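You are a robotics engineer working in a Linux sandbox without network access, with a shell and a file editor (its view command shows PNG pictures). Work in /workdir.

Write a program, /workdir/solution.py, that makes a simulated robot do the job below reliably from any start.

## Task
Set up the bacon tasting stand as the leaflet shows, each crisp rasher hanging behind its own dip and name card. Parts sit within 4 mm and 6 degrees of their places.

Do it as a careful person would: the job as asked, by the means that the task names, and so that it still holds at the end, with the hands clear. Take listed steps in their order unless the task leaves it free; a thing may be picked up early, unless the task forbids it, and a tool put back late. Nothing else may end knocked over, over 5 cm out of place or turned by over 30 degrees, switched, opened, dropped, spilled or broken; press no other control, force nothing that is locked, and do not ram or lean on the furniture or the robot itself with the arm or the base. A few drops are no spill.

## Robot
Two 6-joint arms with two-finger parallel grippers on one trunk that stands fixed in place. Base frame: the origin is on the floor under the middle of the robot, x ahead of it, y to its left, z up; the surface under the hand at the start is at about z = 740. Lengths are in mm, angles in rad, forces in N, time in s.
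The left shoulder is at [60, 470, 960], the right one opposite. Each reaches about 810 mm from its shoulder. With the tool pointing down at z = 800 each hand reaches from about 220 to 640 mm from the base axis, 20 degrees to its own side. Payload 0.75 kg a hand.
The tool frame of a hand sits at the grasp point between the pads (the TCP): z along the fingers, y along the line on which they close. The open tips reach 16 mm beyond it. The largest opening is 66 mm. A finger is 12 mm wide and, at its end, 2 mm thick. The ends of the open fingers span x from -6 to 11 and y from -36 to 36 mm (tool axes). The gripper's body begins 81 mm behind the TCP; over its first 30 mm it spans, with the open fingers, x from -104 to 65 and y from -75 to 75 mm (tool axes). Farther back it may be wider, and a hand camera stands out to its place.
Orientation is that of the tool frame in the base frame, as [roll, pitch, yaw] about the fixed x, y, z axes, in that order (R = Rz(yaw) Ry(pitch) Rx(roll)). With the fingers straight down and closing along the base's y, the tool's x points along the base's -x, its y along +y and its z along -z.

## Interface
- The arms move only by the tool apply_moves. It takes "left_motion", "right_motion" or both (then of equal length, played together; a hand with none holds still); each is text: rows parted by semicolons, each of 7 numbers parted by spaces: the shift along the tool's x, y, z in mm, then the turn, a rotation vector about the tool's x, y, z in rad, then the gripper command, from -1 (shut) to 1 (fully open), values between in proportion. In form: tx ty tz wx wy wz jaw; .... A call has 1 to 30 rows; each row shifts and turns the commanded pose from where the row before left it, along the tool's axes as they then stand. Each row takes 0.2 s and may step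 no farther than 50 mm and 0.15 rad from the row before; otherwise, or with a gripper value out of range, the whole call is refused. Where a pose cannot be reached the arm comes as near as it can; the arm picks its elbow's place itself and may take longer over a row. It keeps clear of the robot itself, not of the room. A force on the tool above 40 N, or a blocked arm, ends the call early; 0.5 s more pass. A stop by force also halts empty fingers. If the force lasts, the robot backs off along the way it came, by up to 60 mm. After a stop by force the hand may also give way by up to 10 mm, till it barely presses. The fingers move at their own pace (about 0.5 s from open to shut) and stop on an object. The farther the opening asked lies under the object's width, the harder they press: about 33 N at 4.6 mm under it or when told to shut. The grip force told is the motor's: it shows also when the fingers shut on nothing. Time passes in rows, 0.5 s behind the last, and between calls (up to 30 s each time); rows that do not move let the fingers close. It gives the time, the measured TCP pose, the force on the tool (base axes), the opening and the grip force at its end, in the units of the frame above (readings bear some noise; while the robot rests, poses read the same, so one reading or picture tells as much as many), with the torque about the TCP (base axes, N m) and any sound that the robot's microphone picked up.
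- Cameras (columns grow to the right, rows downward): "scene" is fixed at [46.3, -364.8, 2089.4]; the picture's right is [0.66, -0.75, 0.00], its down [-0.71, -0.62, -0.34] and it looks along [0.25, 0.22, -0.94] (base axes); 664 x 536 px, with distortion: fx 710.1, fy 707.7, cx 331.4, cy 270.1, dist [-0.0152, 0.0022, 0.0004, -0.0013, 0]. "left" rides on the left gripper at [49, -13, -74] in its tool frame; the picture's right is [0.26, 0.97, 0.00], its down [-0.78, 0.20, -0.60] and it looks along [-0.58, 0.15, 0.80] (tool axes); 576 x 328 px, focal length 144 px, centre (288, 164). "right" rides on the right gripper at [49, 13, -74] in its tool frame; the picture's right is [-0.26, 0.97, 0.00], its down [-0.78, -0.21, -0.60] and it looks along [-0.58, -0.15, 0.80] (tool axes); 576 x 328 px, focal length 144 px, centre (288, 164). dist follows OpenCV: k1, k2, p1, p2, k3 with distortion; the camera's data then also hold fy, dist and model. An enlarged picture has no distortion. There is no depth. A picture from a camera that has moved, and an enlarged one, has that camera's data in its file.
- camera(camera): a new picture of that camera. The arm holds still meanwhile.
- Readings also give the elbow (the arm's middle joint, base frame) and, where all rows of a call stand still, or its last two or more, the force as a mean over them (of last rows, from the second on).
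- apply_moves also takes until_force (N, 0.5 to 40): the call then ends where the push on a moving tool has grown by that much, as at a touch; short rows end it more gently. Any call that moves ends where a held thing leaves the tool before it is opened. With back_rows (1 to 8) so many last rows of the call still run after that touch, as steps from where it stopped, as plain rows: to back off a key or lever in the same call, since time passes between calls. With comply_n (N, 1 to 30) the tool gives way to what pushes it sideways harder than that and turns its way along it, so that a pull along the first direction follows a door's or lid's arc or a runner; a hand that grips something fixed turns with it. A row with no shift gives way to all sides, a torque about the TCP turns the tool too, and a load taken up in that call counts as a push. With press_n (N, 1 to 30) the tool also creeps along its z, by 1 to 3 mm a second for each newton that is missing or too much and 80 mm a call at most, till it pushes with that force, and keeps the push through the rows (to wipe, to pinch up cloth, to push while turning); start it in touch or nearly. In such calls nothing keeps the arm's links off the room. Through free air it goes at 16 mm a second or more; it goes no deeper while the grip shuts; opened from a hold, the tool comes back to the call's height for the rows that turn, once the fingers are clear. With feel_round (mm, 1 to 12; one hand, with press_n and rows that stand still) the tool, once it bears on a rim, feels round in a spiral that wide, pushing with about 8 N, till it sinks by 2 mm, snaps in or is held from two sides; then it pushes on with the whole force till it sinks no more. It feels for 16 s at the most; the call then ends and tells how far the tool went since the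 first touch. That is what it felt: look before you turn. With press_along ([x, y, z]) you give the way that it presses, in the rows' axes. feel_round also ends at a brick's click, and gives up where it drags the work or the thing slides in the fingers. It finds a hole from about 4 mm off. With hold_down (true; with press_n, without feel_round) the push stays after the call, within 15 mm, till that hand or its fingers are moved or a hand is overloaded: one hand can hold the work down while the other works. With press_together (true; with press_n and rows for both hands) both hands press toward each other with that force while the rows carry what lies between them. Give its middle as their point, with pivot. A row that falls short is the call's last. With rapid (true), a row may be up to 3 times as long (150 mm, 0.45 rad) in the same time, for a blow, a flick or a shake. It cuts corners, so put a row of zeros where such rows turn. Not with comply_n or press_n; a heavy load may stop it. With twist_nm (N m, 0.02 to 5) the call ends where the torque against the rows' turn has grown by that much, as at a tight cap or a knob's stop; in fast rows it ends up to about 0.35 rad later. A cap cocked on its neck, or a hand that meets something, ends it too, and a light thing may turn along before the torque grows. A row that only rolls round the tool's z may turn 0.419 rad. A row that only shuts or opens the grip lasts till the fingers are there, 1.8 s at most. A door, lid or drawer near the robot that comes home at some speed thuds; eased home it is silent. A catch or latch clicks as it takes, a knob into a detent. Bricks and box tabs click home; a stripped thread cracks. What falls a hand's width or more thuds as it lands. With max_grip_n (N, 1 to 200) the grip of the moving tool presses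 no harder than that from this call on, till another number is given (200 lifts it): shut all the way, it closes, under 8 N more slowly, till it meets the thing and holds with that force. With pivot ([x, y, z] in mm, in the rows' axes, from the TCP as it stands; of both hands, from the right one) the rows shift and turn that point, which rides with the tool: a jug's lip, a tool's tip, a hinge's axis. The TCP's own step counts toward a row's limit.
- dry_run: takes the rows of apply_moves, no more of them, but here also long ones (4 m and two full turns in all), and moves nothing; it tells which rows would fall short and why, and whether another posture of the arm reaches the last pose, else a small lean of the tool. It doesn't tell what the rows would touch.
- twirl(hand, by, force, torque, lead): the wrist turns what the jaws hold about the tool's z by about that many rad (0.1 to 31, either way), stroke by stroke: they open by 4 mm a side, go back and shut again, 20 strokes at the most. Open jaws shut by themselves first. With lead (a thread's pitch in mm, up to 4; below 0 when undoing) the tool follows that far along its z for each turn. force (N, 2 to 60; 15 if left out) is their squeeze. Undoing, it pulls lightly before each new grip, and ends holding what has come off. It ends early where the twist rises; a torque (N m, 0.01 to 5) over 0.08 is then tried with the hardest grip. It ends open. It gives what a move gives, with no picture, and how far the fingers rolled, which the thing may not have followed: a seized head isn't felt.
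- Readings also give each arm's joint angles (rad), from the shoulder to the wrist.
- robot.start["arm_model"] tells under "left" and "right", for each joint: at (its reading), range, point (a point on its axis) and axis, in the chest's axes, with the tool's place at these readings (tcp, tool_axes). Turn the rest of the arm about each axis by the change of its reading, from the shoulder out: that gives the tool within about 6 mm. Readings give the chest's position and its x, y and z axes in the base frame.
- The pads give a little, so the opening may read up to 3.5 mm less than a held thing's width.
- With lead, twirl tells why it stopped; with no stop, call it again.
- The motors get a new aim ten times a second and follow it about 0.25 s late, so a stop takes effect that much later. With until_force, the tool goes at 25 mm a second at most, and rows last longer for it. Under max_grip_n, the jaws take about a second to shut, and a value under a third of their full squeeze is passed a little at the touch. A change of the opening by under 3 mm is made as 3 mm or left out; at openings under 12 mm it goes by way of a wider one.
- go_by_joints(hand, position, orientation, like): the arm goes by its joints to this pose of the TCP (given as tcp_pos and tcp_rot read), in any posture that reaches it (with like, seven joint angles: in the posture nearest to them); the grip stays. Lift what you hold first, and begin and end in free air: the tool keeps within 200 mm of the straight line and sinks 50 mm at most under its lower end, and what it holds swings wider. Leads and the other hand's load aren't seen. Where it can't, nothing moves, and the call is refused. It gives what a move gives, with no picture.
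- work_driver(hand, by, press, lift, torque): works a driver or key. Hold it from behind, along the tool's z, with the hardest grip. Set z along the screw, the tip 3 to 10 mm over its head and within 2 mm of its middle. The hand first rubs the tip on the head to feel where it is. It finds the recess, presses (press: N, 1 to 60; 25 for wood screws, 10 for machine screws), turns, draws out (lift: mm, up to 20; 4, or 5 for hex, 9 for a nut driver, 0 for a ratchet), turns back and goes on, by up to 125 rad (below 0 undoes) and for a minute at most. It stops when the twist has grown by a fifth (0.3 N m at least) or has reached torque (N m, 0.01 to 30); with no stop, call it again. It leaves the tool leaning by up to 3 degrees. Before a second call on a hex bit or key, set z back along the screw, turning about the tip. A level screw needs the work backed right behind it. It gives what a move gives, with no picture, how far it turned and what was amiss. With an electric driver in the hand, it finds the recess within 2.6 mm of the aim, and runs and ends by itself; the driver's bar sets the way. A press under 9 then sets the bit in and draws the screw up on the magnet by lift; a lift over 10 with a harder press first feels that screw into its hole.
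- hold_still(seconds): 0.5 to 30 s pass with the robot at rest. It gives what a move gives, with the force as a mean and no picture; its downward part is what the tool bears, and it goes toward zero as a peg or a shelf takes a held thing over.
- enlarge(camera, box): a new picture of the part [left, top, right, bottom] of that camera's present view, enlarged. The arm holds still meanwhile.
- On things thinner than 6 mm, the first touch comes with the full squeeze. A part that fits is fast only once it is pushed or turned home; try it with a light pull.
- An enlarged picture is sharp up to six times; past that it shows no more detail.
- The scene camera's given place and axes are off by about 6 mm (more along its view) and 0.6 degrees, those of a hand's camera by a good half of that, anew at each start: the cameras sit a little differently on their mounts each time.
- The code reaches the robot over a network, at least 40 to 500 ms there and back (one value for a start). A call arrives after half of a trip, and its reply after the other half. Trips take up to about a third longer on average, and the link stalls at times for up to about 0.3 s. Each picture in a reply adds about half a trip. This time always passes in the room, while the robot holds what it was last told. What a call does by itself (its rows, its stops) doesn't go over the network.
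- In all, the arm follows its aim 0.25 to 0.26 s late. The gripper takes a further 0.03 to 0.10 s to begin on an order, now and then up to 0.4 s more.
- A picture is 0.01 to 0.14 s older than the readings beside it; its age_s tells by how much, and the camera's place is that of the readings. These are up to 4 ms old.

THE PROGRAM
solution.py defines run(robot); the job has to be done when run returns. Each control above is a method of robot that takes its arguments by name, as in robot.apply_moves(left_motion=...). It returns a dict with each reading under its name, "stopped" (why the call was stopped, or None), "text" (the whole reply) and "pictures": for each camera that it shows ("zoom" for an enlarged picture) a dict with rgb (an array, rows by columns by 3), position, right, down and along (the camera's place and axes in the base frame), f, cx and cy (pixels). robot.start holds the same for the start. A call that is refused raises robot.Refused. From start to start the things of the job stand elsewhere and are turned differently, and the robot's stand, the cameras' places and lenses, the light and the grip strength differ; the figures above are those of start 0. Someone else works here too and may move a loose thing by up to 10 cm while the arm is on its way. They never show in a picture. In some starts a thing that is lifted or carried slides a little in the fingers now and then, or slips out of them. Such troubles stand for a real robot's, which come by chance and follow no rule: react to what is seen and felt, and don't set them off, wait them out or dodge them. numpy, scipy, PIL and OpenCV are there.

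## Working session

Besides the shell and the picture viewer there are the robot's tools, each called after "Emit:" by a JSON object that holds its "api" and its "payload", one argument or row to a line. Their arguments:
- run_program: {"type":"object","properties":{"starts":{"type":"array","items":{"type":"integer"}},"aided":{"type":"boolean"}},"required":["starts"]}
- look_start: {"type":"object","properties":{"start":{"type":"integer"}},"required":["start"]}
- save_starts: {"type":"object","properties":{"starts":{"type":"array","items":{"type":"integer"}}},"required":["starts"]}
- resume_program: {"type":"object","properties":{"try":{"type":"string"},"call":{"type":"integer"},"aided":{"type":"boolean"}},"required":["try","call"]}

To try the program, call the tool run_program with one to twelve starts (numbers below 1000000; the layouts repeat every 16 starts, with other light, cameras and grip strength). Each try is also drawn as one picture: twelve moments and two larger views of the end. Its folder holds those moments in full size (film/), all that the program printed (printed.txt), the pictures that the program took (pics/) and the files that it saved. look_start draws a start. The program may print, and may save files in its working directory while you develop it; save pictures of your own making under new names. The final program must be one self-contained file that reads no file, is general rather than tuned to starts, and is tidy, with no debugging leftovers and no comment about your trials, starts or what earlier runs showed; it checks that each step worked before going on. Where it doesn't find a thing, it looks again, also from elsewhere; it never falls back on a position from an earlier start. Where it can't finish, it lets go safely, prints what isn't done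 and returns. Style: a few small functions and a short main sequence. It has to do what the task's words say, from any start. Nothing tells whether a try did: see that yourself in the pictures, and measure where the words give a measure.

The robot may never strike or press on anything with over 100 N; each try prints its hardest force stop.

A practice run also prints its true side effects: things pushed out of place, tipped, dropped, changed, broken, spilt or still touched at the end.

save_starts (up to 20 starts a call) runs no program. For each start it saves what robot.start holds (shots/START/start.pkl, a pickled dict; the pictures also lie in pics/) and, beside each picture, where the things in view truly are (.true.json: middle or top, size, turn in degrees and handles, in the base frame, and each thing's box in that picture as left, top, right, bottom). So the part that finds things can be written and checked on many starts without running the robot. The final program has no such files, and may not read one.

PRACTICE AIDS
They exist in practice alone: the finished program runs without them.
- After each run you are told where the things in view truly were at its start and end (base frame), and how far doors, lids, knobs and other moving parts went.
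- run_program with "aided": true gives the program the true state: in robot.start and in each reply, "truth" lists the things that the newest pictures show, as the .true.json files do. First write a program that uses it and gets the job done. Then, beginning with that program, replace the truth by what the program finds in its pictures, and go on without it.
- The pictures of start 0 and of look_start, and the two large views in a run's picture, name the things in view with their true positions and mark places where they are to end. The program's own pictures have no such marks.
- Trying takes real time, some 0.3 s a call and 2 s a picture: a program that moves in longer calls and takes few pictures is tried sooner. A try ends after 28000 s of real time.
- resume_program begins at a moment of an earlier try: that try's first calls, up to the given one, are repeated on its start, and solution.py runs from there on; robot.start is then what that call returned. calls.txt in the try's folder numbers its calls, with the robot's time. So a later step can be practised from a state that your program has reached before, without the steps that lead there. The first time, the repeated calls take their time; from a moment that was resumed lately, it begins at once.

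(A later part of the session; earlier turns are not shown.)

Emit:
{"api": "run_program", "payload": {
  "starts": [0,1,3,8,10,11,2,4,5,6,7,13],
  "aided": true
}}

```text
start 0: the program ran to its end; ended at 1272 s after 518 calls; force stops 0; side effects: none; picture: runs/022_start0/film.png
truly, at the start (base frame, mm): walnut tasting stand middle [418.0, -85.0, 758.0], turned -86.0 degrees; brass post middle [254.0, 251.0, 829.0], turned -85.0 degrees; brass post middle [258.0, 198.0, 829.0], turned -85.0 degrees; bacon rail middle [256.0, -50.0, 747.0], turned 96.0 degrees; crisp maple rasher middle [397.0, -377.0, 815.0], turned 7.0 degrees; mustard cup middle [435.0, 298.0, 758.0], turned 74.0 degrees; maple name card middle [481.0, 194.0, 774.0], turned -82.0 degrees; crisp pepper rasher middle [274.0, -391.0, 815.0], turned 7.0 degrees; barbecue sauce cup middle [358.0, 374.0, 758.0], turned -95.0 degrees; pepper name card middle [386.0, 180.0, 774.0], turned -82.0 degrees; crisp chilli rasher middle [458.0, -370.0, 815.0], turned 7.0 degrees; ketchup cup middle [333.0, 298.0, 758.0], turned 80.0 degrees; chilli name card middle [434.0, 187.0, 774.0], turned -82.0 degrees; crisp herb rasher middle [335.0, -384.0, 815.0], turned 7.0 degrees; herb dip cup middle [528.0, 303.0, 758.0], turned -90.0 degrees; herb name card middle [339.0, 173.0, 774.0], turned -82.0 degrees
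truly, at the end (base frame, mm): walnut tasting stand middle [417.0, -85.0, 758.0], turned -85.0 degrees; brass post middle [254.0, 251.0, 829.0], turned -85.0 degrees; brass post middle [258.0, 198.0, 829.0], turned -85.0 degrees; bacon rail middle [256.0, -50.0, 747.0], turned 96.0 degrees; crisp maple rasher middle [397.0, -377.0, 815.0], turned 7.0 degrees; mustard cup middle [395.0, 34.0, 766.0], turned 64.0 degrees; maple name card middle [505.0, 196.0, 748.0], turned -79.0 degrees; crisp pepper rasher middle [274.0, -391.0, 815.0], turned 7.0 degrees; barbecue sauce cup middle [359.0, 364.0, 763.0], turned -144.0 degrees; pepper name card middle [379.0, 178.0, 778.0], turned -79.0 degrees; crisp chilli rasher middle [458.0, -370.0, 815.0], turned 7.0 degrees; ketchup cup middle [409.0, -126.0, 766.0], turned 114.0 degrees; chilli name card middle [353.0, -130.0, 784.0], turned -86.0 degrees; crisp herb rasher middle [335.0, -384.0, 815.0], turned 7.0 degrees; herb dip cup middle [415.0, -205.0, 766.0], turned -70.0 degrees; herb name card middle [301.0, 17.0, 741.0], turned -86.0 degrees
439 the left arm was stopped: stopped in row 9 (left hand): the held thing left the tool; the commanded pose is now the measured one
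603 the pepper cup is not in sight
711 the pepper cup is not in sight
711 enough of cup
750 the herb card is not in the fingers
936 the pepper card does not go into its seat
1001 the pepper card does not go into its seat
1208 the maple card does not go into its seat
1258 enough of card
1271 not done: the pepper cup, the maple card, the pepper card, the first post, the second post, the rail, the maple rasher, the pepper rasher, the chilli rasher, the herb rasher

start 1: the program ran to its end; ended at 1162 s after 480 calls; force stops 0; side effects: none; picture: runs/022_start1/film.png
truly, at the start (base frame, mm): walnut tasting stand middle [489.0, -79.0, 758.0], turned -97.0 degrees; brass post middle [336.0, 186.0, 829.0], turned -86.0 degrees; brass post middle [340.0, 132.0, 829.0], turned -86.0 degrees; bacon rail middle [306.0, -127.0, 747.0], turned 84.0 degrees; crisp maple rasher middle [555.0, -399.0, 815.0], turned -5.0 degrees; mustard cup middle [702.0, 236.0, 758.0], turned 108.0 degrees; maple name card middle [567.0, 221.0, 774.0], turned -85.0 degrees; crisp pepper rasher middle [431.0, -388.0, 815.0], turned -5.0 degrees; barbecue sauce cup middle [345.0, 274.0, 758.0], turned 21.0 degrees; pepper name card middle [471.0, 213.0, 774.0], turned -85.0 degrees; crisp chilli rasher middle [616.0, -405.0, 815.0], turned -5.0 degrees; ketchup cup middle [423.0, 333.0, 758.0], turned 53.0 degrees; chilli name card middle [519.0, 217.0, 774.0], turned -85.0 degrees; crisp herb rasher middle [493.0, -393.0, 815.0], turned -5.0 degrees; herb dip cup middle [692.0, 363.0, 758.0], turned -118.0 degrees; herb name card middle [423.0, 209.0, 774.0], turned -85.0 degrees
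truly, at the end (base frame, mm): walnut tasting stand middle [489.0, -79.0, 758.0], turned -97.0 degrees; brass post middle [336.0, 186.0, 829.0], turned -86.0 degrees; brass post middle [340.0, 132.0, 829.0], turned -86.0 degrees; bacon rail middle [306.0, -127.0, 747.0], turned 84.0 degrees; crisp maple rasher middle [555.0, -399.0, 815.0], turned -5.0 degrees; mustard cup middle [493.0, 41.0, 766.0], turned 116.0 degrees; maple name card middle [436.0, 49.0, 784.0], turned -97.0 degrees; crisp pepper rasher middle [431.0, -388.0, 815.0], turned -5.0 degrees; barbecue sauce cup middle [481.0, -37.0, 766.0], turned 60.0 degrees; pepper name card middle [426.0, -30.0, 784.0], turned -97.0 degrees; crisp chilli rasher middle [616.0, -405.0, 815.0], turned -5.0 degrees; ketchup cup middle [473.0, -117.0, 766.0], turned 65.0 degrees; chilli name card middle [417.0, -110.0, 784.0], turned -97.0 degrees; crisp herb rasher middle [493.0, -393.0, 815.0], turned -5.0 degrees; herb dip cup middle [463.0, -197.0, 766.0], turned 130.0 degrees; herb name card middle [407.0, -192.0, 788.0], turned -97.0 degrees
772 the herb card does not stay in its place
1159 not done: the first post, the second post, the rail, the maple rasher, the pepper rasher, the chilli rasher, the herb rasher

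start 3: the program ran to its end; ended at 907 s after 371 calls; force stops 0; side effects: none; picture: runs/022_start3/film.png
truly, at the start (base frame, mm): walnut tasting stand middle [377.0, -136.0, 758.0], turned -96.0 degrees; brass post middle [286.0, 224.0, 829.0], turned -115.0 degrees; brass post middle [263.0, 175.0, 829.0], turned -115.0 degrees; bacon rail middle [576.0, -76.0, 747.0], turned -86.0 degrees; crisp maple rasher middle [521.0, -411.0, 815.0], turned -1.0 degrees; mustard cup middle [716.0, 153.0, 758.0], turned 60.0 degrees; maple name card middle [509.0, 134.0, 774.0], turned -92.0 degrees; crisp pepper rasher middle [397.0, -409.0, 815.0], turned -1.0 degrees; barbecue sauce cup middle [622.0, 203.0, 758.0], turned 35.0 degrees; pepper name card middle [413.0, 138.0, 774.0], turned -92.0 degrees; crisp chilli rasher middle [583.0, -412.0, 815.0], turned -1.0 degrees; ketchup cup middle [320.0, 304.0, 758.0], turned 126.0 degrees; chilli name card middle [461.0, 136.0, 774.0], turned -92.0 degrees; crisp herb rasher middle [459.0, -410.0, 815.0], turned -1.0 degrees; herb dip cup middle [471.0, 276.0, 758.0], turned -103.0 degrees; herb name card middle [365.0, 140.0, 774.0], turned -92.0 degrees
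truly, at the end (base frame, mm): walnut tasting stand middle [377.0, -135.0, 758.0], turned -96.0 degrees; brass post middle [286.0, 224.0, 829.0], turned -115.0 degrees; brass post middle [263.0, 175.0, 829.0], turned -115.0 degrees; bacon rail middle [576.0, -76.0, 747.0], turned -86.0 degrees; crisp maple rasher middle [521.0, -411.0, 815.0], turned -1.0 degrees; mustard cup middle [379.0, -15.0, 766.0], turned -37.0 degrees; maple name card middle [507.0, 134.0, 774.0], turned -93.0 degrees; crisp pepper rasher middle [397.0, -409.0, 815.0], turned -1.0 degrees; barbecue sauce cup middle [370.0, -95.0, 766.0], turned 12.0 degrees; pepper name card middle [313.0, -88.0, 784.0], turned -96.0 degrees; crisp chilli rasher middle [583.0, -412.0, 815.0], turned -1.0 degrees; ketchup cup middle [359.0, -174.0, 766.0], turned 133.0 degrees; chilli name card middle [305.0, -168.0, 784.0], turned -97.0 degrees; crisp herb rasher middle [459.0, -410.0, 815.0], turned -1.0 degrees; herb dip cup middle [352.0, -252.0, 766.0], turned -95.0 degrees; herb name card middle [321.0, -246.0, 777.0], turned -101.0 degrees
392 the chilli cup is not where it was
698 the herb card is not in the fingers
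804 no hand can bring the maple card to its place
890 the herb card is not in the fingers
893 enough of card
905 not done: the maple card, the herb card, the first post, the second post, the rail, the maple rasher, the pepper rasher, the chilli rasher, the herb rasher

start 8: the program ran to its end; ended at 1203 s after 491 calls; force stops 0; side effects: none; picture: runs/022_start8/film.png
truly, at the start (base frame, mm): walnut tasting stand middle [523.0, -165.0, 758.0], turned 105.0 degrees; brass post middle [308.0, 160.0, 829.0], turned -86.0 degrees; brass post middle [311.0, 106.0, 829.0], turned -86.0 degrees; bacon rail middle [309.0, -210.0, 747.0], turned -78.0 degrees; crisp maple rasher middle [545.0, -489.0, 815.0], turned -5.0 degrees; mustard cup middle [482.0, 290.0, 758.0], turned 129.0 degrees; maple name card middle [543.0, 125.0, 774.0], turned -93.0 degrees; crisp pepper rasher middle [422.0, -478.0, 815.0], turned -5.0 degrees; barbecue sauce cup middle [654.0, 101.0, 758.0], turned 157.0 degrees; pepper name card middle [447.0, 130.0, 774.0], turned -93.0 degrees; crisp chilli rasher middle [607.0, -495.0, 815.0], turned -5.0 degrees; ketchup cup middle [336.0, 262.0, 758.0], turned 88.0 degrees; chilli name card middle [495.0, 128.0, 774.0], turned -93.0 degrees; crisp herb rasher middle [484.0, -484.0, 815.0], turned -5.0 degrees; herb dip cup middle [722.0, 253.0, 758.0], turned 95.0 degrees; herb name card middle [400.0, 132.0, 774.0], turned -93.0 degrees
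truly, at the end (base frame, mm): walnut tasting stand middle [524.0, -165.0, 758.0], turned 105.0 degrees; brass post middle [308.0, 160.0, 829.0], turned -86.0 degrees; brass post middle [311.0, 106.0, 829.0], turned -86.0 degrees; bacon rail middle [309.0, -210.0, 747.0], turned -78.0 degrees; crisp maple rasher middle [545.0, -489.0, 815.0], turned -5.0 degrees; mustard cup middle [567.0, -278.0, 766.0], turned 49.0 degrees; maple name card middle [621.0, -264.0, 784.0], turned -75.0 degrees; crisp pepper rasher middle [422.0, -478.0, 815.0], turned -5.0 degrees; barbecue sauce cup middle [545.0, -199.0, 766.0], turned 156.0 degrees; pepper name card middle [600.0, -185.0, 784.0], turned -75.0 degrees; crisp chilli rasher middle [607.0, -495.0, 815.0], turned -5.0 degrees; ketchup cup middle [524.0, -123.0, 766.0], turned 28.0 degrees; chilli name card middle [580.0, -108.0, 784.0], turned -75.0 degrees; crisp herb rasher middle [484.0, -484.0, 815.0], turned -5.0 degrees; herb dip cup middle [505.0, -46.0, 766.0], turned 83.0 degrees; herb name card middle [558.0, -17.0, 789.0], turned -76.0 degrees
1122 the herb card is not where it was
1183 the herb card has moved
1200 no hand can bring the herb card to its place
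1200 enough of card
1200 not done: the herb card, the first post, the second post, the rail, the maple rasher, the pepper rasher, the chilli rasher, the herb rasher

start 10: the program ran to its end; ended at 1120 s after 441 calls; force stops 0; side effects: tb herb dip is still touched; picture: runs/022_start10/film.png
truly, at the start (base frame, mm): walnut tasting stand middle [488.0, -69.0, 758.0], turned -88.0 degrees; brass post middle [362.0, 243.0, 829.0], turned -83.0 degrees; brass post middle [368.0, 189.0, 829.0], turned -83.0 degrees; bacon rail middle [336.0, -130.0, 747.0], turned -88.0 degrees; crisp maple rasher middle [611.0, -419.0, 815.0], turned -8.0 degrees; mustard cup middle [452.0, 319.0, 758.0], turned -40.0 degrees; maple name card middle [599.0, 178.0, 774.0], turned -92.0 degrees; crisp pepper rasher middle [488.0, -401.0, 815.0], turned -8.0 degrees; barbecue sauce cup middle [656.0, -136.0, 758.0], turned -6.0 degrees; pepper name card middle [503.0, 182.0, 774.0], turned -92.0 degrees; crisp chilli rasher middle [672.0, -428.0, 815.0], turned -8.0 degrees; ketchup cup middle [561.0, 288.0, 758.0], turned 43.0 degrees; chilli name card middle [551.0, 180.0, 774.0], turned -92.0 degrees; crisp herb rasher middle [549.0, -410.0, 815.0], turned -8.0 degrees; herb dip cup middle [663.0, 250.0, 758.0], turned -15.0 degrees; herb name card middle [455.0, 184.0, 774.0], turned -92.0 degrees
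truly, at the end (base frame, mm): walnut tasting stand middle [488.0, -69.0, 758.0], turned -88.0 degrees; brass post middle [362.0, 243.0, 829.0], turned -83.0 degrees; brass post middle [368.0, 189.0, 829.0], turned -83.0 degrees; bacon rail middle [336.0, -130.0, 747.0], turned -88.0 degrees; crisp maple rasher middle [611.0, -419.0, 815.0], turned -8.0 degrees; mustard cup middle [473.0, 51.0, 766.0], turned -69.0 degrees; maple name card middle [415.0, 49.0, 784.0], turned -88.0 degrees; crisp pepper rasher middle [488.0, -401.0, 815.0], turned -8.0 degrees; barbecue sauce cup middle [475.0, -28.0, 766.0], turned -3.0 degrees; pepper name card middle [419.0, -31.0, 784.0], turned -88.0 degrees; crisp chilli rasher middle [672.0, -428.0, 815.0], turned -8.0 degrees; ketchup cup middle [599.0, 347.0, 758.0], turned 42.0 degrees; chilli name card middle [422.0, -112.0, 784.0], turned -88.0 degrees; crisp herb rasher middle [549.0, -410.0, 815.0], turned -8.0 degrees; herb dip cup middle [106.0, -27.0, 158.0], turned -89.0 degrees; herb name card middle [465.0, -187.0, 763.0], turned -88.0 degrees
321 the right arm was stopped: stopped in row 5 (right hand): the held thing left the tool; the commanded pose is now the measured one
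447 the chilli cup is not where it was
669 the herb cup is not in sight
669 enough of cup
770 the herb card is not in the fingers
1007 the herb card is not in the fingers
1110 the herb card is not in sight
1110 enough of card
1119 not done: the chilli cup, the herb cup, the herb card, the first post, the second post, the rail, the maple rasher, the pepper rasher, the chilli rasher, the herb rasher

start 11: the program ran to its end; ended at 856 s after 369 calls; force stops 0; side effects: none; picture: runs/022_start11/film.png
truly, at the start (base frame, mm): walnut tasting stand middle [399.0, -165.0, 758.0], turned -94.0 degrees; brass post middle [216.0, 134.0, 829.0], turned -91.0 degrees; brass post middle [214.0, 80.0, 829.0], turned -91.0 degrees; bacon rail middle [536.0, -164.0, 747.0], turned -90.0 degrees; crisp maple rasher middle [434.0, -486.0, 815.0], turned 27.0 degrees; mustard cup middle [648.0, 195.0, 758.0], turned 26.0 degrees; maple name card middle [437.0, 117.0, 774.0], turned -85.0 degrees; crisp pepper rasher middle [324.0, -542.0, 815.0], turned 27.0 degrees; barbecue sauce cup middle [488.0, 204.0, 758.0], turned -96.0 degrees; pepper name card middle [342.0, 110.0, 774.0], turned -85.0 degrees; crisp chilli rasher middle [489.0, -457.0, 815.0], turned 27.0 degrees; ketchup cup middle [250.0, 214.0, 758.0], turned 115.0 degrees; chilli name card middle [389.0, 114.0, 774.0], turned -85.0 degrees; crisp herb rasher middle [379.0, -514.0, 815.0], turned 27.0 degrees; herb dip cup middle [338.0, 248.0, 758.0], turned 57.0 degrees; herb name card middle [294.0, 106.0, 774.0], turned -85.0 degrees
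truly, at the end (base frame, mm): walnut tasting stand middle [399.0, -165.0, 758.0], turned -94.0 degrees; brass post middle [216.0, 134.0, 829.0], turned -91.0 degrees; brass post middle [214.0, 80.0, 829.0], turned -91.0 degrees; bacon rail middle [536.0, -164.0, 747.0], turned -90.0 degrees; crisp maple rasher middle [434.0, -486.0, 815.0], turned 27.0 degrees; mustard cup middle [394.0, -44.0, 766.0], turned 7.0 degrees; maple name card middle [339.0, -40.0, 784.0], turned -94.0 degrees; crisp pepper rasher middle [324.0, -542.0, 815.0], turned 27.0 degrees; barbecue sauce cup middle [389.0, -125.0, 766.0], turned -71.0 degrees; pepper name card middle [334.0, -119.0, 784.0], turned -94.0 degrees; crisp chilli rasher middle [489.0, -457.0, 815.0], turned 27.0 degrees; ketchup cup middle [384.0, -203.0, 766.0], turned -129.0 degrees; chilli name card middle [328.0, -200.0, 784.0], turned -94.0 degrees; crisp herb rasher middle [379.0, -514.0, 815.0], turned 27.0 degrees; herb dip cup middle [378.0, -282.0, 766.0], turned 68.0 degrees; herb name card middle [323.0, -279.0, 784.0], turned -93.0 degrees
855 not done: the first post, the second post, the rail, the maple rasher, the pepper rasher, the chilli rasher, the herb rasher

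start 2: the program ran to its end; ended at 798 s after 327 calls; force stops 0; side effects: none; picture: runs/022_start2/film.png
truly, at the start (base frame, mm): walnut tasting stand middle [449.0, -76.0, 758.0], turned -85.0 degrees; brass post middle [307.0, 260.0, 829.0], turned -108.0 degrees; brass post middle [290.0, 208.0, 829.0], turned -108.0 degrees; bacon rail middle [313.0, -75.0, 747.0], turned -87.0 degrees; crisp maple rasher middle [519.0, -422.0, 815.0], turned 10.0 degrees; mustard cup middle [437.0, 320.0, 758.0], turned 67.0 degrees; maple name card middle [527.0, 207.0, 774.0], turned -89.0 degrees; crisp pepper rasher middle [397.0, -444.0, 815.0], turned 10.0 degrees; barbecue sauce cup middle [644.0, 202.0, 758.0], turned 49.0 degrees; pepper name card middle [431.0, 205.0, 774.0], turned -89.0 degrees; crisp chilli rasher middle [580.0, -411.0, 815.0], turned 10.0 degrees; ketchup cup middle [623.0, 286.0, 758.0], turned -106.0 degrees; chilli name card middle [479.0, 206.0, 774.0], turned -89.0 degrees; crisp herb rasher middle [458.0, -433.0, 815.0], turned 10.0 degrees; herb dip cup middle [649.0, 119.0, 758.0], turned 53.0 degrees; herb name card middle [383.0, 204.0, 774.0], turned -89.0 degrees
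truly, at the end (base frame, mm): walnut tasting stand middle [450.0, -76.0, 758.0], turned -85.0 degrees; brass post middle [513.0, -240.0, 833.0], turned -156.0 degrees; brass post middle [485.0, 95.0, 833.0], turned -99.0 degrees; bacon rail middle [500.0, -72.0, 905.0], turned -85.0 degrees; crisp maple rasher middle [519.0, -422.0, 815.0], turned 10.0 degrees; mustard cup middle [437.0, 320.0, 758.0], turned 67.0 degrees; maple name card middle [527.0, 207.0, 774.0], turned -89.0 degrees; crisp pepper rasher middle [497.0, -35.0, 871.0], turned 93.0 degrees; barbecue sauce cup middle [644.0, 202.0, 758.0], turned 49.0 degrees; pepper name card middle [431.0, 205.0, 774.0], turned -89.0 degrees; crisp chilli rasher middle [476.0, -182.0, 777.0], turned 8.0 degrees; ketchup cup middle [623.0, 286.0, 758.0], turned -106.0 degrees; chilli name card middle [479.0, 206.0, 774.0], turned -89.0 degrees; crisp herb rasher middle [458.0, -433.0, 815.0], turned 10.0 degrees; herb dip cup middle [649.0, 119.0, 758.0], turned 53.0 degrees; herb name card middle [383.0, 204.0, 774.0], turned -89.0 degrees
373 the stand is not where it was
549 the maple rasher has moved
655 the rail is not where it was
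763 the rail is not where it was
782 the chilli rasher is not where it was
782 enough of rasher
796 not done: the maple cup, the pepper cup, the chilli cup, the herb cup, the maple card, the pepper card, the chilli card, the herb card, the rail, the maple rasher, the pepper rasher, the chilli rasher, the herb rasher

start 4: the program ran to its end; ended at 769 s after 328 calls; force stops 0; side effects: none; picture: runs/022_start4/film.png
truly, at the start (base frame, mm): walnut tasting stand middle [422.0, -148.0, 758.0], turned -90.0 degrees; brass post middle [277.0, 169.0, 829.0], turned -83.0 degrees; brass post middle [284.0, 116.0, 829.0], turned -83.0 degrees; bacon rail middle [254.0, -151.0, 747.0], turned -101.0 degrees; crisp maple rasher middle [406.0, -462.0, 815.0], turned -4.0 degrees; mustard cup middle [432.0, 279.0, 758.0], turned 168.0 degrees; maple name card middle [525.0, 111.0, 774.0], turned -101.0 degrees; crisp pepper rasher middle [283.0, -453.0, 815.0], turned -4.0 degrees; barbecue sauce cup middle [567.0, 295.0, 758.0], turned -75.0 degrees; pepper name card middle [431.0, 130.0, 774.0], turned -101.0 degrees; crisp chilli rasher middle [468.0, -466.0, 815.0], turned -4.0 degrees; ketchup cup middle [237.0, 286.0, 758.0], turned -30.0 degrees; chilli name card middle [478.0, 120.0, 774.0], turned -101.0 degrees; crisp herb rasher middle [345.0, -457.0, 815.0], turned -4.0 degrees; herb dip cup middle [566.0, -77.0, 758.0], turned -38.0 degrees; herb name card middle [384.0, 139.0, 774.0], turned -101.0 degrees
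truly, at the end (base frame, mm): walnut tasting stand middle [422.0, -148.0, 758.0], turned -90.0 degrees; brass post middle [611.0, 19.0, 747.0], turned -32.0 degrees; brass post middle [471.0, 21.0, 833.0], turned -102.0 degrees; bacon rail middle [254.0, -151.0, 747.0], turned -101.0 degrees; crisp maple rasher middle [406.0, -462.0, 815.0], turned -4.0 degrees; mustard cup middle [432.0, 279.0, 758.0], turned 168.0 degrees; maple name card middle [524.0, 112.0, 774.0], turned -101.0 degrees; crisp pepper rasher middle [283.0, -453.0, 815.0], turned -4.0 degrees; barbecue sauce cup middle [567.0, 295.0, 758.0], turned -75.0 degrees; pepper name card middle [431.0, 130.0, 774.0], turned -101.0 degrees; crisp chilli rasher middle [468.0, -466.0, 815.0], turned -4.0 degrees; ketchup cup middle [237.0, 286.0, 758.0], turned -30.0 degrees; chilli name card middle [478.0, 120.0, 774.0], turned -101.0 degrees; crisp herb rasher middle [345.0, -457.0, 815.0], turned -4.0 degrees; herb dip cup middle [566.0, -78.0, 758.0], turned -38.0 degrees; herb name card middle [384.0, 139.0, 774.0], turned -101.0 degrees
366 the second post does not go into its seat
423 the second post does not go into its seat
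669 the first post does not stay in its place
768 the second post is not in sight
768 enough of post
768 enough
768 not done: the maple cup, the pepper cup, the chilli cup, the herb cup, the maple card, the pepper card, the chilli card, the herb card, the first post, the second post, the rail, the maple rasher, the pepper rasher, the chilli rasher, the herb rasher

start 5: the program ran to its end; ended at 994 s after 397 calls; force stops 0; side effects: none; picture: runs/022_start5/film.png
truly, at the start (base frame, mm): walnut tasting stand middle [465.0, -71.0, 758.0], turned -86.0 degrees; brass post middle [271.0, 188.0, 829.0], turned -108.0 degrees; brass post middle [254.0, 136.0, 829.0], turned -108.0 degrees; bacon rail middle [257.0, -144.0, 747.0], turned -88.0 degrees; crisp maple rasher middle [436.0, -437.0, 815.0], turned -9.0 degrees; mustard cup middle [456.0, 317.0, 758.0], turned 114.0 degrees; maple name card middle [488.0, 200.0, 774.0], turned -85.0 degrees; crisp pepper rasher middle [313.0, -417.0, 815.0], turned -9.0 degrees; barbecue sauce cup middle [659.0, 304.0, 758.0], turned -157.0 degrees; pepper name card middle [392.0, 191.0, 774.0], turned -85.0 degrees; crisp chilli rasher middle [497.0, -447.0, 815.0], turned -9.0 degrees; ketchup cup middle [340.0, 294.0, 758.0], turned -67.0 degrees; chilli name card middle [440.0, 196.0, 774.0], turned -85.0 degrees; crisp herb rasher middle [375.0, -427.0, 815.0], turned -9.0 degrees; herb dip cup middle [581.0, 260.0, 758.0], turned 108.0 degrees; herb name card middle [344.0, 186.0, 774.0], turned -85.0 degrees
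truly, at the end (base frame, mm): walnut tasting stand middle [465.0, -71.0, 758.0], turned -86.0 degrees; brass post middle [527.0, -235.0, 833.0], turned -87.0 degrees; brass post middle [502.0, 100.0, 833.0], turned -87.0 degrees; bacon rail middle [515.0, -67.0, 905.0], turned -86.0 degrees; crisp maple rasher middle [507.0, 55.0, 871.0], turned 92.0 degrees; mustard cup middle [456.0, 317.0, 758.0], turned 114.0 degrees; maple name card middle [488.0, 200.0, 774.0], turned -85.0 degrees; crisp pepper rasher middle [313.0, -418.0, 815.0], turned -9.0 degrees; barbecue sauce cup middle [659.0, 304.0, 758.0], turned -157.0 degrees; pepper name card middle [392.0, 191.0, 774.0], turned -85.0 degrees; crisp chilli rasher middle [518.0, -103.0, 871.0], turned 93.0 degrees; ketchup cup middle [340.0, 294.0, 758.0], turned -67.0 degrees; chilli name card middle [440.0, 196.0, 774.0], turned -85.0 degrees; crisp herb rasher middle [375.0, -427.0, 815.0], turned -9.0 degrees; herb dip cup middle [581.0, 260.0, 758.0], turned 108.0 degrees; herb name card middle [344.0, 186.0, 774.0], turned -85.0 degrees
444 the second post does not stay in its place
745 no hand can bring the maple rasher to its place
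805 the rail is not where it was
976 no hand can bring the chilli rasher to its place
976 enough of rasher
991 not done: the maple cup, the pepper cup, the chilli cup, the herb cup, the maple card, the pepper card, the chilli card, the herb card, the rail, the maple rasher, the pepper rasher, the chilli rasher, the herb rasher

start 6: the program ran to its end; ended at 609 s after 271 calls; force stops 0; side effects: none; picture: runs/022_start6/film.png
truly, at the start (base frame, mm): walnut tasting stand middle [448.0, -246.0, 758.0], turned -103.0 degrees; brass post middle [244.0, 60.0, 829.0], turned -90.0 degrees; brass post middle [243.0, 6.0, 829.0], turned -90.0 degrees; bacon rail middle [287.0, -266.0, 747.0], turned -92.0 degrees; crisp maple rasher middle [472.0, -575.0, 815.0], turned 19.0 degrees; mustard cup middle [322.0, 95.0, 758.0], turned 161.0 degrees; maple name card middle [555.0, 65.0, 774.0], turned -107.0 degrees; crisp pepper rasher middle [355.0, -615.0, 815.0], turned 19.0 degrees; barbecue sauce cup middle [460.0, 199.0, 758.0], turned 31.0 degrees; pepper name card middle [463.0, 94.0, 774.0], turned -107.0 degrees; crisp chilli rasher middle [531.0, -555.0, 815.0], turned 19.0 degrees; ketchup cup middle [248.0, 202.0, 758.0], turned -89.0 degrees; chilli name card middle [509.0, 80.0, 774.0], turned -107.0 degrees; crisp herb rasher middle [414.0, -595.0, 815.0], turned 19.0 degrees; herb dip cup middle [655.0, 142.0, 758.0], turned -66.0 degrees; herb name card middle [418.0, 109.0, 774.0], turned -107.0 degrees
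truly, at the end (base frame, mm): walnut tasting stand middle [448.0, -246.0, 758.0], turned -103.0 degrees; brass post middle [461.0, -421.0, 833.0], turned -170.0 degrees; brass post middle [534.0, -93.0, 833.0], turned -135.0 degrees; bacon rail middle [287.0, -266.0, 747.0], turned -92.0 degrees; crisp maple rasher middle [472.0, -575.0, 815.0], turned 19.0 degrees; mustard cup middle [322.0, 95.0, 758.0], turned 161.0 degrees; maple name card middle [555.0, 65.0, 774.0], turned -107.0 degrees; crisp pepper rasher middle [355.0, -615.0, 815.0], turned 19.0 degrees; barbecue sauce cup middle [460.0, 199.0, 758.0], turned 31.0 degrees; pepper name card middle [463.0, 94.0, 774.0], turned -107.0 degrees; crisp chilli rasher middle [531.0, -555.0, 815.0], turned 19.0 degrees; ketchup cup middle [248.0, 202.0, 758.0], turned -89.0 degrees; chilli name card middle [509.0, 80.0, 774.0], turned -107.0 degrees; crisp herb rasher middle [414.0, -595.0, 815.0], turned 19.0 degrees; herb dip cup middle [655.0, 142.0, 758.0], turned -66.0 degrees; herb name card middle [418.0, 109.0, 774.0], turned -107.0 degrees
326 the second post is not in the fingers
566 the first post does not go into its seat
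608 the second post is not where it was
608 enough of post
608 enough
608 not done: the maple cup, the pepper cup, the chilli cup, the herb cup, the maple card, the pepper card, the chilli card, the herb card, the first post, the second post, the rail, the maple rasher, the pepper rasher, the chilli rasher, the herb rasher

start 7: the program ran to its end; ended at 639 s after 259 calls; force stops 0; side effects: none; picture: runs/022_start7/film.png
truly, at the start (base frame, mm): walnut tasting stand middle [467.0, -104.0, 758.0], turned -90.0 degrees; brass post middle [304.0, 197.0, 829.0], turned -65.0 degrees; brass post middle [326.0, 147.0, 829.0], turned -65.0 degrees; bacon rail middle [320.0, -157.0, 747.0], turned -82.0 degrees; crisp maple rasher middle [590.0, -415.0, 815.0], turned 15.0 degrees; mustard cup middle [304.0, 321.0, 758.0], turned -120.0 degrees; maple name card middle [562.0, 217.0, 774.0], turned -85.0 degrees; crisp pepper rasher middle [470.0, -446.0, 815.0], turned 15.0 degrees; barbecue sauce cup middle [645.0, 209.0, 758.0], turned -3.0 degrees; pepper name card middle [467.0, 209.0, 774.0], turned -85.0 degrees; crisp chilli rasher middle [650.0, -399.0, 815.0], turned 15.0 degrees; ketchup cup middle [530.0, 313.0, 758.0], turned 62.0 degrees; chilli name card middle [515.0, 213.0, 774.0], turned -85.0 degrees; crisp herb rasher middle [530.0, -431.0, 815.0], turned 15.0 degrees; herb dip cup middle [645.0, 119.0, 758.0], turned -68.0 degrees; herb name card middle [419.0, 205.0, 774.0], turned -85.0 degrees
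truly, at the end (base frame, mm): walnut tasting stand middle [467.0, -104.0, 758.0], turned -90.0 degrees; brass post middle [613.0, 103.0, 747.0], turned -118.0 degrees; brass post middle [517.0, 63.0, 834.0], turned -32.0 degrees; bacon rail middle [320.0, -157.0, 747.0], turned -82.0 degrees; crisp maple rasher middle [590.0, -415.0, 815.0], turned 15.0 degrees; mustard cup middle [304.0, 321.0, 758.0], turned -120.0 degrees; maple name card middle [562.0, 217.0, 774.0], turned -85.0 degrees; crisp pepper rasher middle [470.0, -446.0, 815.0], turned 15.0 degrees; barbecue sauce cup middle [645.0, 209.0, 758.0], turned -3.0 degrees; pepper name card middle [467.0, 209.0, 774.0], turned -85.0 degrees; crisp chilli rasher middle [650.0, -399.0, 815.0], turned 15.0 degrees; ketchup cup middle [530.0, 313.0, 758.0], turned 62.0 degrees; chilli name card middle [515.0, 213.0, 774.0], turned -85.0 degrees; crisp herb rasher middle [530.0, -431.0, 815.0], turned 15.0 degrees; herb dip cup middle [646.0, 120.0, 758.0], turned -68.0 degrees; herb name card middle [419.0, 205.0, 774.0], turned -85.0 degrees
315 the second post is not where it was
582 the first post does not go into its seat
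637 the second post is not where it was
637 enough of post
637 enough
637 not done: the maple cup, the pepper cup, the chilli cup, the herb cup, the maple card, the pepper card, the chilli card, the herb card, the first post, the second post, the rail, the maple rasher, the pepper rasher, the chilli rasher, the herb rasher

start 13: the program ran to its end; ended at 893 s after 389 calls; force stops 0; side effects: none; picture: runs/022_start13/film.png
truly, at the start (base frame, mm): walnut tasting stand middle [446.0, -115.0, 758.0], turned -88.0 degrees; brass post middle [314.0, 175.0, 829.0], turned -77.0 degrees; brass post middle [326.0, 123.0, 829.0], turned -77.0 degrees; bacon rail middle [320.0, -185.0, 747.0], turned -90.0 degrees; crisp maple rasher middle [569.0, -494.0, 815.0], turned -24.0 degrees; mustard cup middle [566.0, 302.0, 758.0], turned 168.0 degrees; maple name card middle [553.0, 197.0, 774.0], turned -87.0 degrees; crisp pepper rasher middle [456.0, -444.0, 815.0], turned -24.0 degrees; barbecue sauce cup middle [694.0, 273.0, 758.0], turned -160.0 degrees; pepper name card middle [457.0, 193.0, 774.0], turned -87.0 degrees; crisp chilli rasher middle [626.0, -519.0, 815.0], turned -24.0 degrees; ketchup cup middle [452.0, 318.0, 758.0], turned 80.0 degrees; chilli name card middle [505.0, 195.0, 774.0], turned -87.0 degrees; crisp herb rasher middle [513.0, -469.0, 815.0], turned -24.0 degrees; herb dip cup middle [689.0, 137.0, 758.0], turned -36.0 degrees; herb name card middle [409.0, 191.0, 774.0], turned -87.0 degrees
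truly, at the end (base frame, mm): walnut tasting stand middle [446.0, -115.0, 758.0], turned -88.0 degrees; brass post middle [501.0, -281.0, 834.0], turned -134.0 degrees; brass post middle [489.0, 55.0, 834.0], turned -79.0 degrees; bacon rail middle [493.0, -113.0, 905.0], turned -88.0 degrees; crisp maple rasher middle [489.0, 7.0, 871.0], turned 91.0 degrees; mustard cup middle [566.0, 302.0, 758.0], turned 168.0 degrees; maple name card middle [553.0, 197.0, 774.0], turned -87.0 degrees; crisp pepper rasher middle [491.0, -75.0, 871.0], turned 91.0 degrees; barbecue sauce cup middle [694.0, 273.0, 758.0], turned -160.0 degrees; pepper name card middle [457.0, 193.0, 774.0], turned -87.0 degrees; crisp chilli rasher middle [494.0, -151.0, 871.0], turned 92.0 degrees; ketchup cup middle [452.0, 318.0, 758.0], turned 80.0 degrees; chilli name card middle [505.0, 195.0, 774.0], turned -87.0 degrees; crisp herb rasher middle [498.0, -232.0, 871.0], turned 91.0 degrees; herb dip cup middle [689.0, 137.0, 758.0], turned -36.0 degrees; herb name card middle [409.0, 191.0, 774.0], turned -87.0 degrees
701 the rail is not where it was
824 no hand can bring the herb rasher to its place
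879 no hand can bring the chilli rasher to its place
879 enough of rasher
892 not done: the maple cup, the pepper cup, the chilli cup, the herb cup, the maple card, the pepper card, the chilli card, the herb card, the rail, the maple rasher, the pepper rasher, the chilli rasher, the herb rasher
```

```bash
cd /workdir; cat > dev/seg.sh <<'E'
#!/bin/bash
# seg.sh run from to [pattern to drop]
awk -v a=$2 -v b=$3 '$1+0>=a && $1+0<=b' /workdir/runs/$1/dev.txt | grep -Ev "${4:-zzzz}" | sed 's/the //g; s/est-true/e-t/; s/  */ /g; s/\[ /[/g' | cut -c1-190
E
chmod +x dev/seg.sh; grep -h CALIB runs/022_start*/dev.txt | sed 's/array//g; s/  */ /g' | cut -c1-400; dev/seg.sh 022_start10 240 325; dev/seg.sh 022_start0 415 440
```

```text
 221.3 #91 CALIBRATED (([ 1.7, -0.4, -0.3, -4.1, 0.2, 1.2]), ([-0.4, -0.2, 0. ]), ([ 1.7, 2.7, -2.7]), ([-0.2, 0.4, 0.1, 1. , 1.5, -1.6])) (([ 0.5, -0.3, -0.3, -0.5, -2.2, 0.3]), ([ 0. , 0.1, -0. ]), ([ 0.4, -0.3, -1.4]), ([-0.2, 0.3, 0. , -0.5, -1.2, -1.7])) est-true [7. 1.1 0. ] yaw 0.8 tilt 0
 234.9 #88 CALIBRATED (([-0.7, -0.4, -0.3, 2.8, 2. , 2.8]), ([ 0.3, -0.2, 0.1]), ([-0.5, -1.8, 5.8]), ([ 0.2, 0.5, -0. , 0.6, -3. , -1.2])) (([ 1. , 0.9, 0.1, -3.3, 0.6, 2.4]), ([ 0.1, 0. , -0. ]), ([ 2.6, -0.8, 1.8]), ([ 0. , -1. , 0.1, 0.1, 2.4, -1.7])) est-true [-2.4 0.9 0. ] yaw 0.3 tilt 0
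 207.4 #93 CALIBRATED (([-0. , 0.4, -0.1, -0.1, 0. , -2.5]), ([ 0.2, 0.1, -0. ]), ([1. , 2.3, 7. ]), ([-0. , -0.5, -0. , -0.1, -1.4, -1.8])) (([ 1.2, 0.1, 0.3, -4.3, -0.1, -0.5]), ([0.1, 0.3, 0.1]), ([-3. , 0.8, -0.9]), ([-0.4, -0.4, 0.1, 0.1, 2.2, -0.6])) est-true [ 1.5 -1.4 0. ] yaw 0.1 tilt 0
 205.4 #91 CALIBRATED (([ 0.3, 0.1, -0.3, -1. , 1.1, -0. ]), ([ 0. , -0.2, 0.1]), ([-0.3, 4.5, 2.1]), ([-0.2, -0. , 0. , -0.5, 1. , -3.3])) (([-0.4, -0.1, 0.1, 1.2, 1.3, -1.7]), ([ 0.2, -0.1, -0.2]), ([0.6, 0.7, 1.9]), ([-0. , -0.1, -0. , 1.3, -0.5, -1.8])) est-true [-3.4 0.2 0. ] yaw -0.2 tilt 0
 211.7 #89 CALIBRATED (([ 0.2, 0.3, 0.1, -0.8, -1.3, -0.8]), ([ 0.1, 0.1, -0.1]), ([ 3.6, -0.5, 1.1]), ([-0.2, -0.4, 0. , 0.3, 0.5, -1.1])) (([ 0.8, -0.1, 0. , -2.3, -1.5, -1.7]), ([ 0.2, -0.1, -0.4]), ([-1.6, -3.3, -7.2]), ([-0. , 0. , 0. , -0.8, 0.9, -2. ])) est-true [ 4.7 -0.7 0. ] yaw 0.1 tilt 0
 231.9 #90 CALIBRATED (([-0.5, -0.5, -0.1, 0.9, -1.2, -0.1]), ([ 0.1, -0.4, -0.2]), ([ 3. , 3.8, -4.5]), ([ 0. , 0.5, -0. , -0.8, -0.9, -1.5])) (([ 0.7, 0.5, -0.6, -3.3, 1.1, -0.2]), ([ 0.1, 0. , -0. ]), ([ 0.9, 3.8, -0.5]), ([-0.1, -0.4, 0. , 1. , 1.2, -3.7])) est-true [ 2.1 -3.3 0. ] yaw -0.6 tilt 0
 227.0 #92 CALIBRATED (([-0.7, 0.3, 0.3, 2.1, -2. , 1.5]), ([ 0.1, -0. , 0.1]), ([-0.3, -1.3, 3.9]), ([ 0. , -0.7, -0. , 0.4, -1.8, -2. ])) (([ 0.7, 0.4, -0.1, -2.9, -1.4, -0.2]), ([-0. , -0.2, -0.6]), ([ 1.7, -0.5, 0.2]), ([-0. , -0.4, 0. , -1.1, 1.3, -2.2])) est-true [ 4.9 -0.7 0. ] yaw -0.5 tilt 0
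 213.7 #90 CALIBRATED (([ 1.7, 0. , -0. , -3.4, 1.2, -4.7]), ([ 0.4, -0.2, -0.3]), ([-1.3, 2. , 0.9]), ([-0.4, 0. , 0.1, 0.5, 1.1, -2.2])) (([ 0.7, 0.1, -0.2, -0.4, -2.3, 0.2]), ([ 0. , -0.2, -0.1]), ([-2.5, 2.7, -0.6]), ([ 0. , -0.2, 0. , -0.6, -1. , -2.8])) est-true [4.5 2.6 0. ] yaw 1.3 tilt 0
 250.9 #92 CALIBRATED (([-0.3, 0.3, -0.2, -1.3, -1.1, -0.3]), ([ 0.2, -0. , 0.2]), ([-1.5, 6.8, -1.1]), ([-0.2, -0.3, -0. , -0.7, 1.1, -1.9])) (([-1.4, 0.2, -0.2, 1.6, 3.7, 0.6]), ([-0.5, 0. , -0.1]), ([-2. , 1.6, -1. ]), ([ 0.1, -0.1, -0.1, 2. , -1.5, -1.9])) est-true [-3.3 -4.4 0. ] yaw -0.5 tilt 0
 230.4 #91 CALIBRATED (([-0.6, -0. , 0.2, 0.1, -1. , 5.4]), ([ 0.3, -0.1, 0.2]), ([-0.5, 0.6, -2.4]), ([ 0.1, -0.2, -0. , -0.8, 0.6, -1.5])) (([-1.3, 0.5, -0.3, 1.9, 4. , -2.3]), ([0.3, 0.7, 0.2]), ([ 1.1, -0.6, -8.6]), ([ 0.4, -0.4, -0.1, 1.5, -1.3, -1.5])) est-true [-5.3 -3.3 0. ] yaw -0.3 tilt 0
 242.6 #90 CALIBRATED (([ 0.9, 0.3, -0.4, -0.7, 3.4, 2.5]), ([ 0.2, -0.2, 0.1]), ([-0.2, 1. , 1.4]), ([ 0.1, -0.3, 0. , 1. , 0.8, -2.3])) (([ 0.6, 0.3, -0.9, 0.5, -0.3, -2.9]), ([ 0.3, 0.1, -0.1]), ([ 1.4, -0.3, -0.4]), ([ 0.1, 0. , 0. , -1. , -0.8, -3. ])) est-true [0.7 4.1 0. ] yaw 0.9 tilt 0
 224.2 #90 CALIBRATED (([-0. , -0.3, -0.2, -1.7, -1.9, 1.1]), ([ 0.2, -0.1, 0.1]), ([ 1. , 6. , -5.2]), ([-0.3, 0.6, -0. , -0.7, 1.9, 0.1])) (([-1.2, -0. , 0.3, 2.6, 1.1, 0. ]), ([-0. , 0.5, 0. ]), ([-1.7, -1. , -1.3]), ([ 0. , -0.1, -0.1, 0.8, -2.1, -0.2])) est-true [ 0.8 -3.8 0. ] yaw -0.9 tilt 0
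 248.3 #104 fit herb cup 0.95 [-0.7 -0.1 2.4] [0.1 -0.1 0. ]
 248.3 #104 inspect herb cup v003_inspect_herb_cup e-t [1.1 -2.1 1.5] yaw 0.0 tilt 0 off [-431.8 198.1 -5.9] lean 0.3
 250.2 #105 move z 812 miss [1.4 0.1 -0.7] [-0.1 -0.3 0.1] strain -0.19
 252.2 #106 move z 778 miss [-1.1 1. 0.2] [0.2 0.1 0. ] strain -0.14
 253.8 #107 move z 778 miss [-1.1 -0. -0.3] [0. 0.4 -0.2] strain -0.14
 258.4 #109 move z 807 miss [-0.9 0.2 0.6] [0.1 0.2 -0.3] strain -0.18
 258.4 #109 PUT herb cup left corner 0 tilt 20 lean 0 slope 0.0 cost 0.8 at [290. -30. 740.] on None
 264.9 #112 fit herb cup 0.89 [2. 0.1 -0.9] [0. 0.4 -0. ]
 264.9 #112 fit herb cup 0.89 [2. 0.1 -1. ] [0. 0.5 -0. ]
 264.9 #112 hold gap 45.1 e-t [1.3 -1.5 0.3] yaw 0.0 tilt 1 
 268.6 #114 move z 794 miss [-2.3 3. -2.8] [0.5 0.4 0.1] strain -0.34
 270.4 #115 move z 794 miss [-0.2 0. -1. ] [-0.1 -0.2 -0.4] strain -0.34
 272.6 #116 insert True (array([-0.4, -0.1, 1.2]), 'e-t [0.6 -2.2 1.2] yaw 0.0 tilt 0')
 274.6 #117 move z 776 miss [1.3 -1.2 2.4] [-0.2 -0.4 -0.1] strain -0.30
 278.2 #119 move z 811 miss [0.8 -0.7 2.3] [-0.3 -0.3 -0. ] strain -0.38
 279.8 #120 move z 813 miss [0. -0. 0.1] [-0. -0. -0.] strain -0.38
 279.8 #122 fit herb cup 0.93 [1.6 0.1 0.8] [0. -0.2 0. ]
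 279.8 #122 inspect herb cup v004_inspect_herb_cup e-t [1.5 -1.9 0.8] yaw 0.0 tilt 0 off [-167.6 -184.2 -7.6] lean 0.3
 279.8 #122 TAKE herb cup right corner 0 tilt 0 lean 0 slope 0.0 cost 0.0 at [291.6 -29.9 740.8] on None cpu 79
 309.9 #130 fit herb cup 0.95 [-0.2 0.1 -0.7] [0.1 -0.1 0. ]
 309.9 #130 inspect herb cup v005_inspect_herb_cup e-t [1.4 -1.8 0.2] yaw 0.0 tilt 0 off [-167.8 -184.4 -8.2] lean 0.2
 311.8 #131 move z 812 miss [0.7 2.5 -0.3] [0.3 -0.2 -0.3] strain -0.50
 313.9 #132 move z 777 miss [-0.8 -1.2 0.6] [-0.4 0. 0.3] strain -0.44
 318.4 #134 move z 806 miss [-2.1 -2.2 -3.3] [-0.4 0.3 0.1] strain -0.49
 318.4 #134 PUT herb cup right corner 0 tilt 0 lean 0 slope 0.0 cost 0.0 at [481.8 -190.7 748.3] on stand
 320.6 #135 REPLY stopped in row 5 (right hand): held thing left tool; commanded pose is now measured one ['heard: thud', 'stopped in row 5 (right hand): held thing left tool; commanded pose
 320.6 #135 PRINT right arm was stopped: stopped in row 5 (right hand): held thing left tool; commanded pose is now measured one
 415.8 #168 move z 824 miss [0.1 0.2 0.1] [0.2 -0.1 -0.1] strain -0.14
 415.8 #170 fit stand 0.76 [0.2 0.1 -0. ] [0. 0. -0.]
 415.8 #170 fit stand 0.55 [-0.3 -1.7 2.2] [-0.8 -0. 0.3]
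 415.8 #170 fit chilli cup 0.95 [0.3 0.9 0.4] [0.3 -0.3 0. ]
 415.8 #170 inspect chilli cup v010_inspect_chilli_cup e-t [7.8 1.1 0.6] yaw 0.0 tilt 0 off [0.3 0.9 0.4] lean 0.4
 415.8 #170 TAKE pepper cup left corner 0 tilt 20 lean 0 slope 0.0 cost 1.2 at [362.4 374.4 739.3] on None cpu 78
 425.7 #174 fit pepper cup 0.93 [-1.2 0.1 1.9] [-0. -0.2 0. ]
 425.7 #174 inspect pepper cup v011_inspect_pepper_cup e-t [3.2 0.6 1.3] yaw 0.0 tilt 0 off [-422.1 -12.6 -7.4] lean 0.2
 428.1 #175 move z 812 miss [0.3 1.4 0.6] [0.1 -0.1 0.1] strain -0.36
 430.2 #176 move z 778 miss [0.4 1. -0.1] [-0. -0.1 0.4] strain -0.26
 435.2 #178 move z 807 miss [-1. 0.2 -0.8] [0. 0.2 0.2] strain -0.34
 435.2 #178 PUT pepper cup left corner 0 tilt 20 lean 0 slope 0.0 cost 1.2 at [409.3 -45. 748.3] on stand
 438.9 #179 REPLY stopped in row 9 (left hand): held thing left tool; commanded pose is now measured one ['stopped in row 9 (left hand): held thing left tool; commanded pose is now measured 
 438.9 #179 PRINT left arm was stopped: stopped in row 9 (left hand): held thing left tool; commanded pose is now measured one
```

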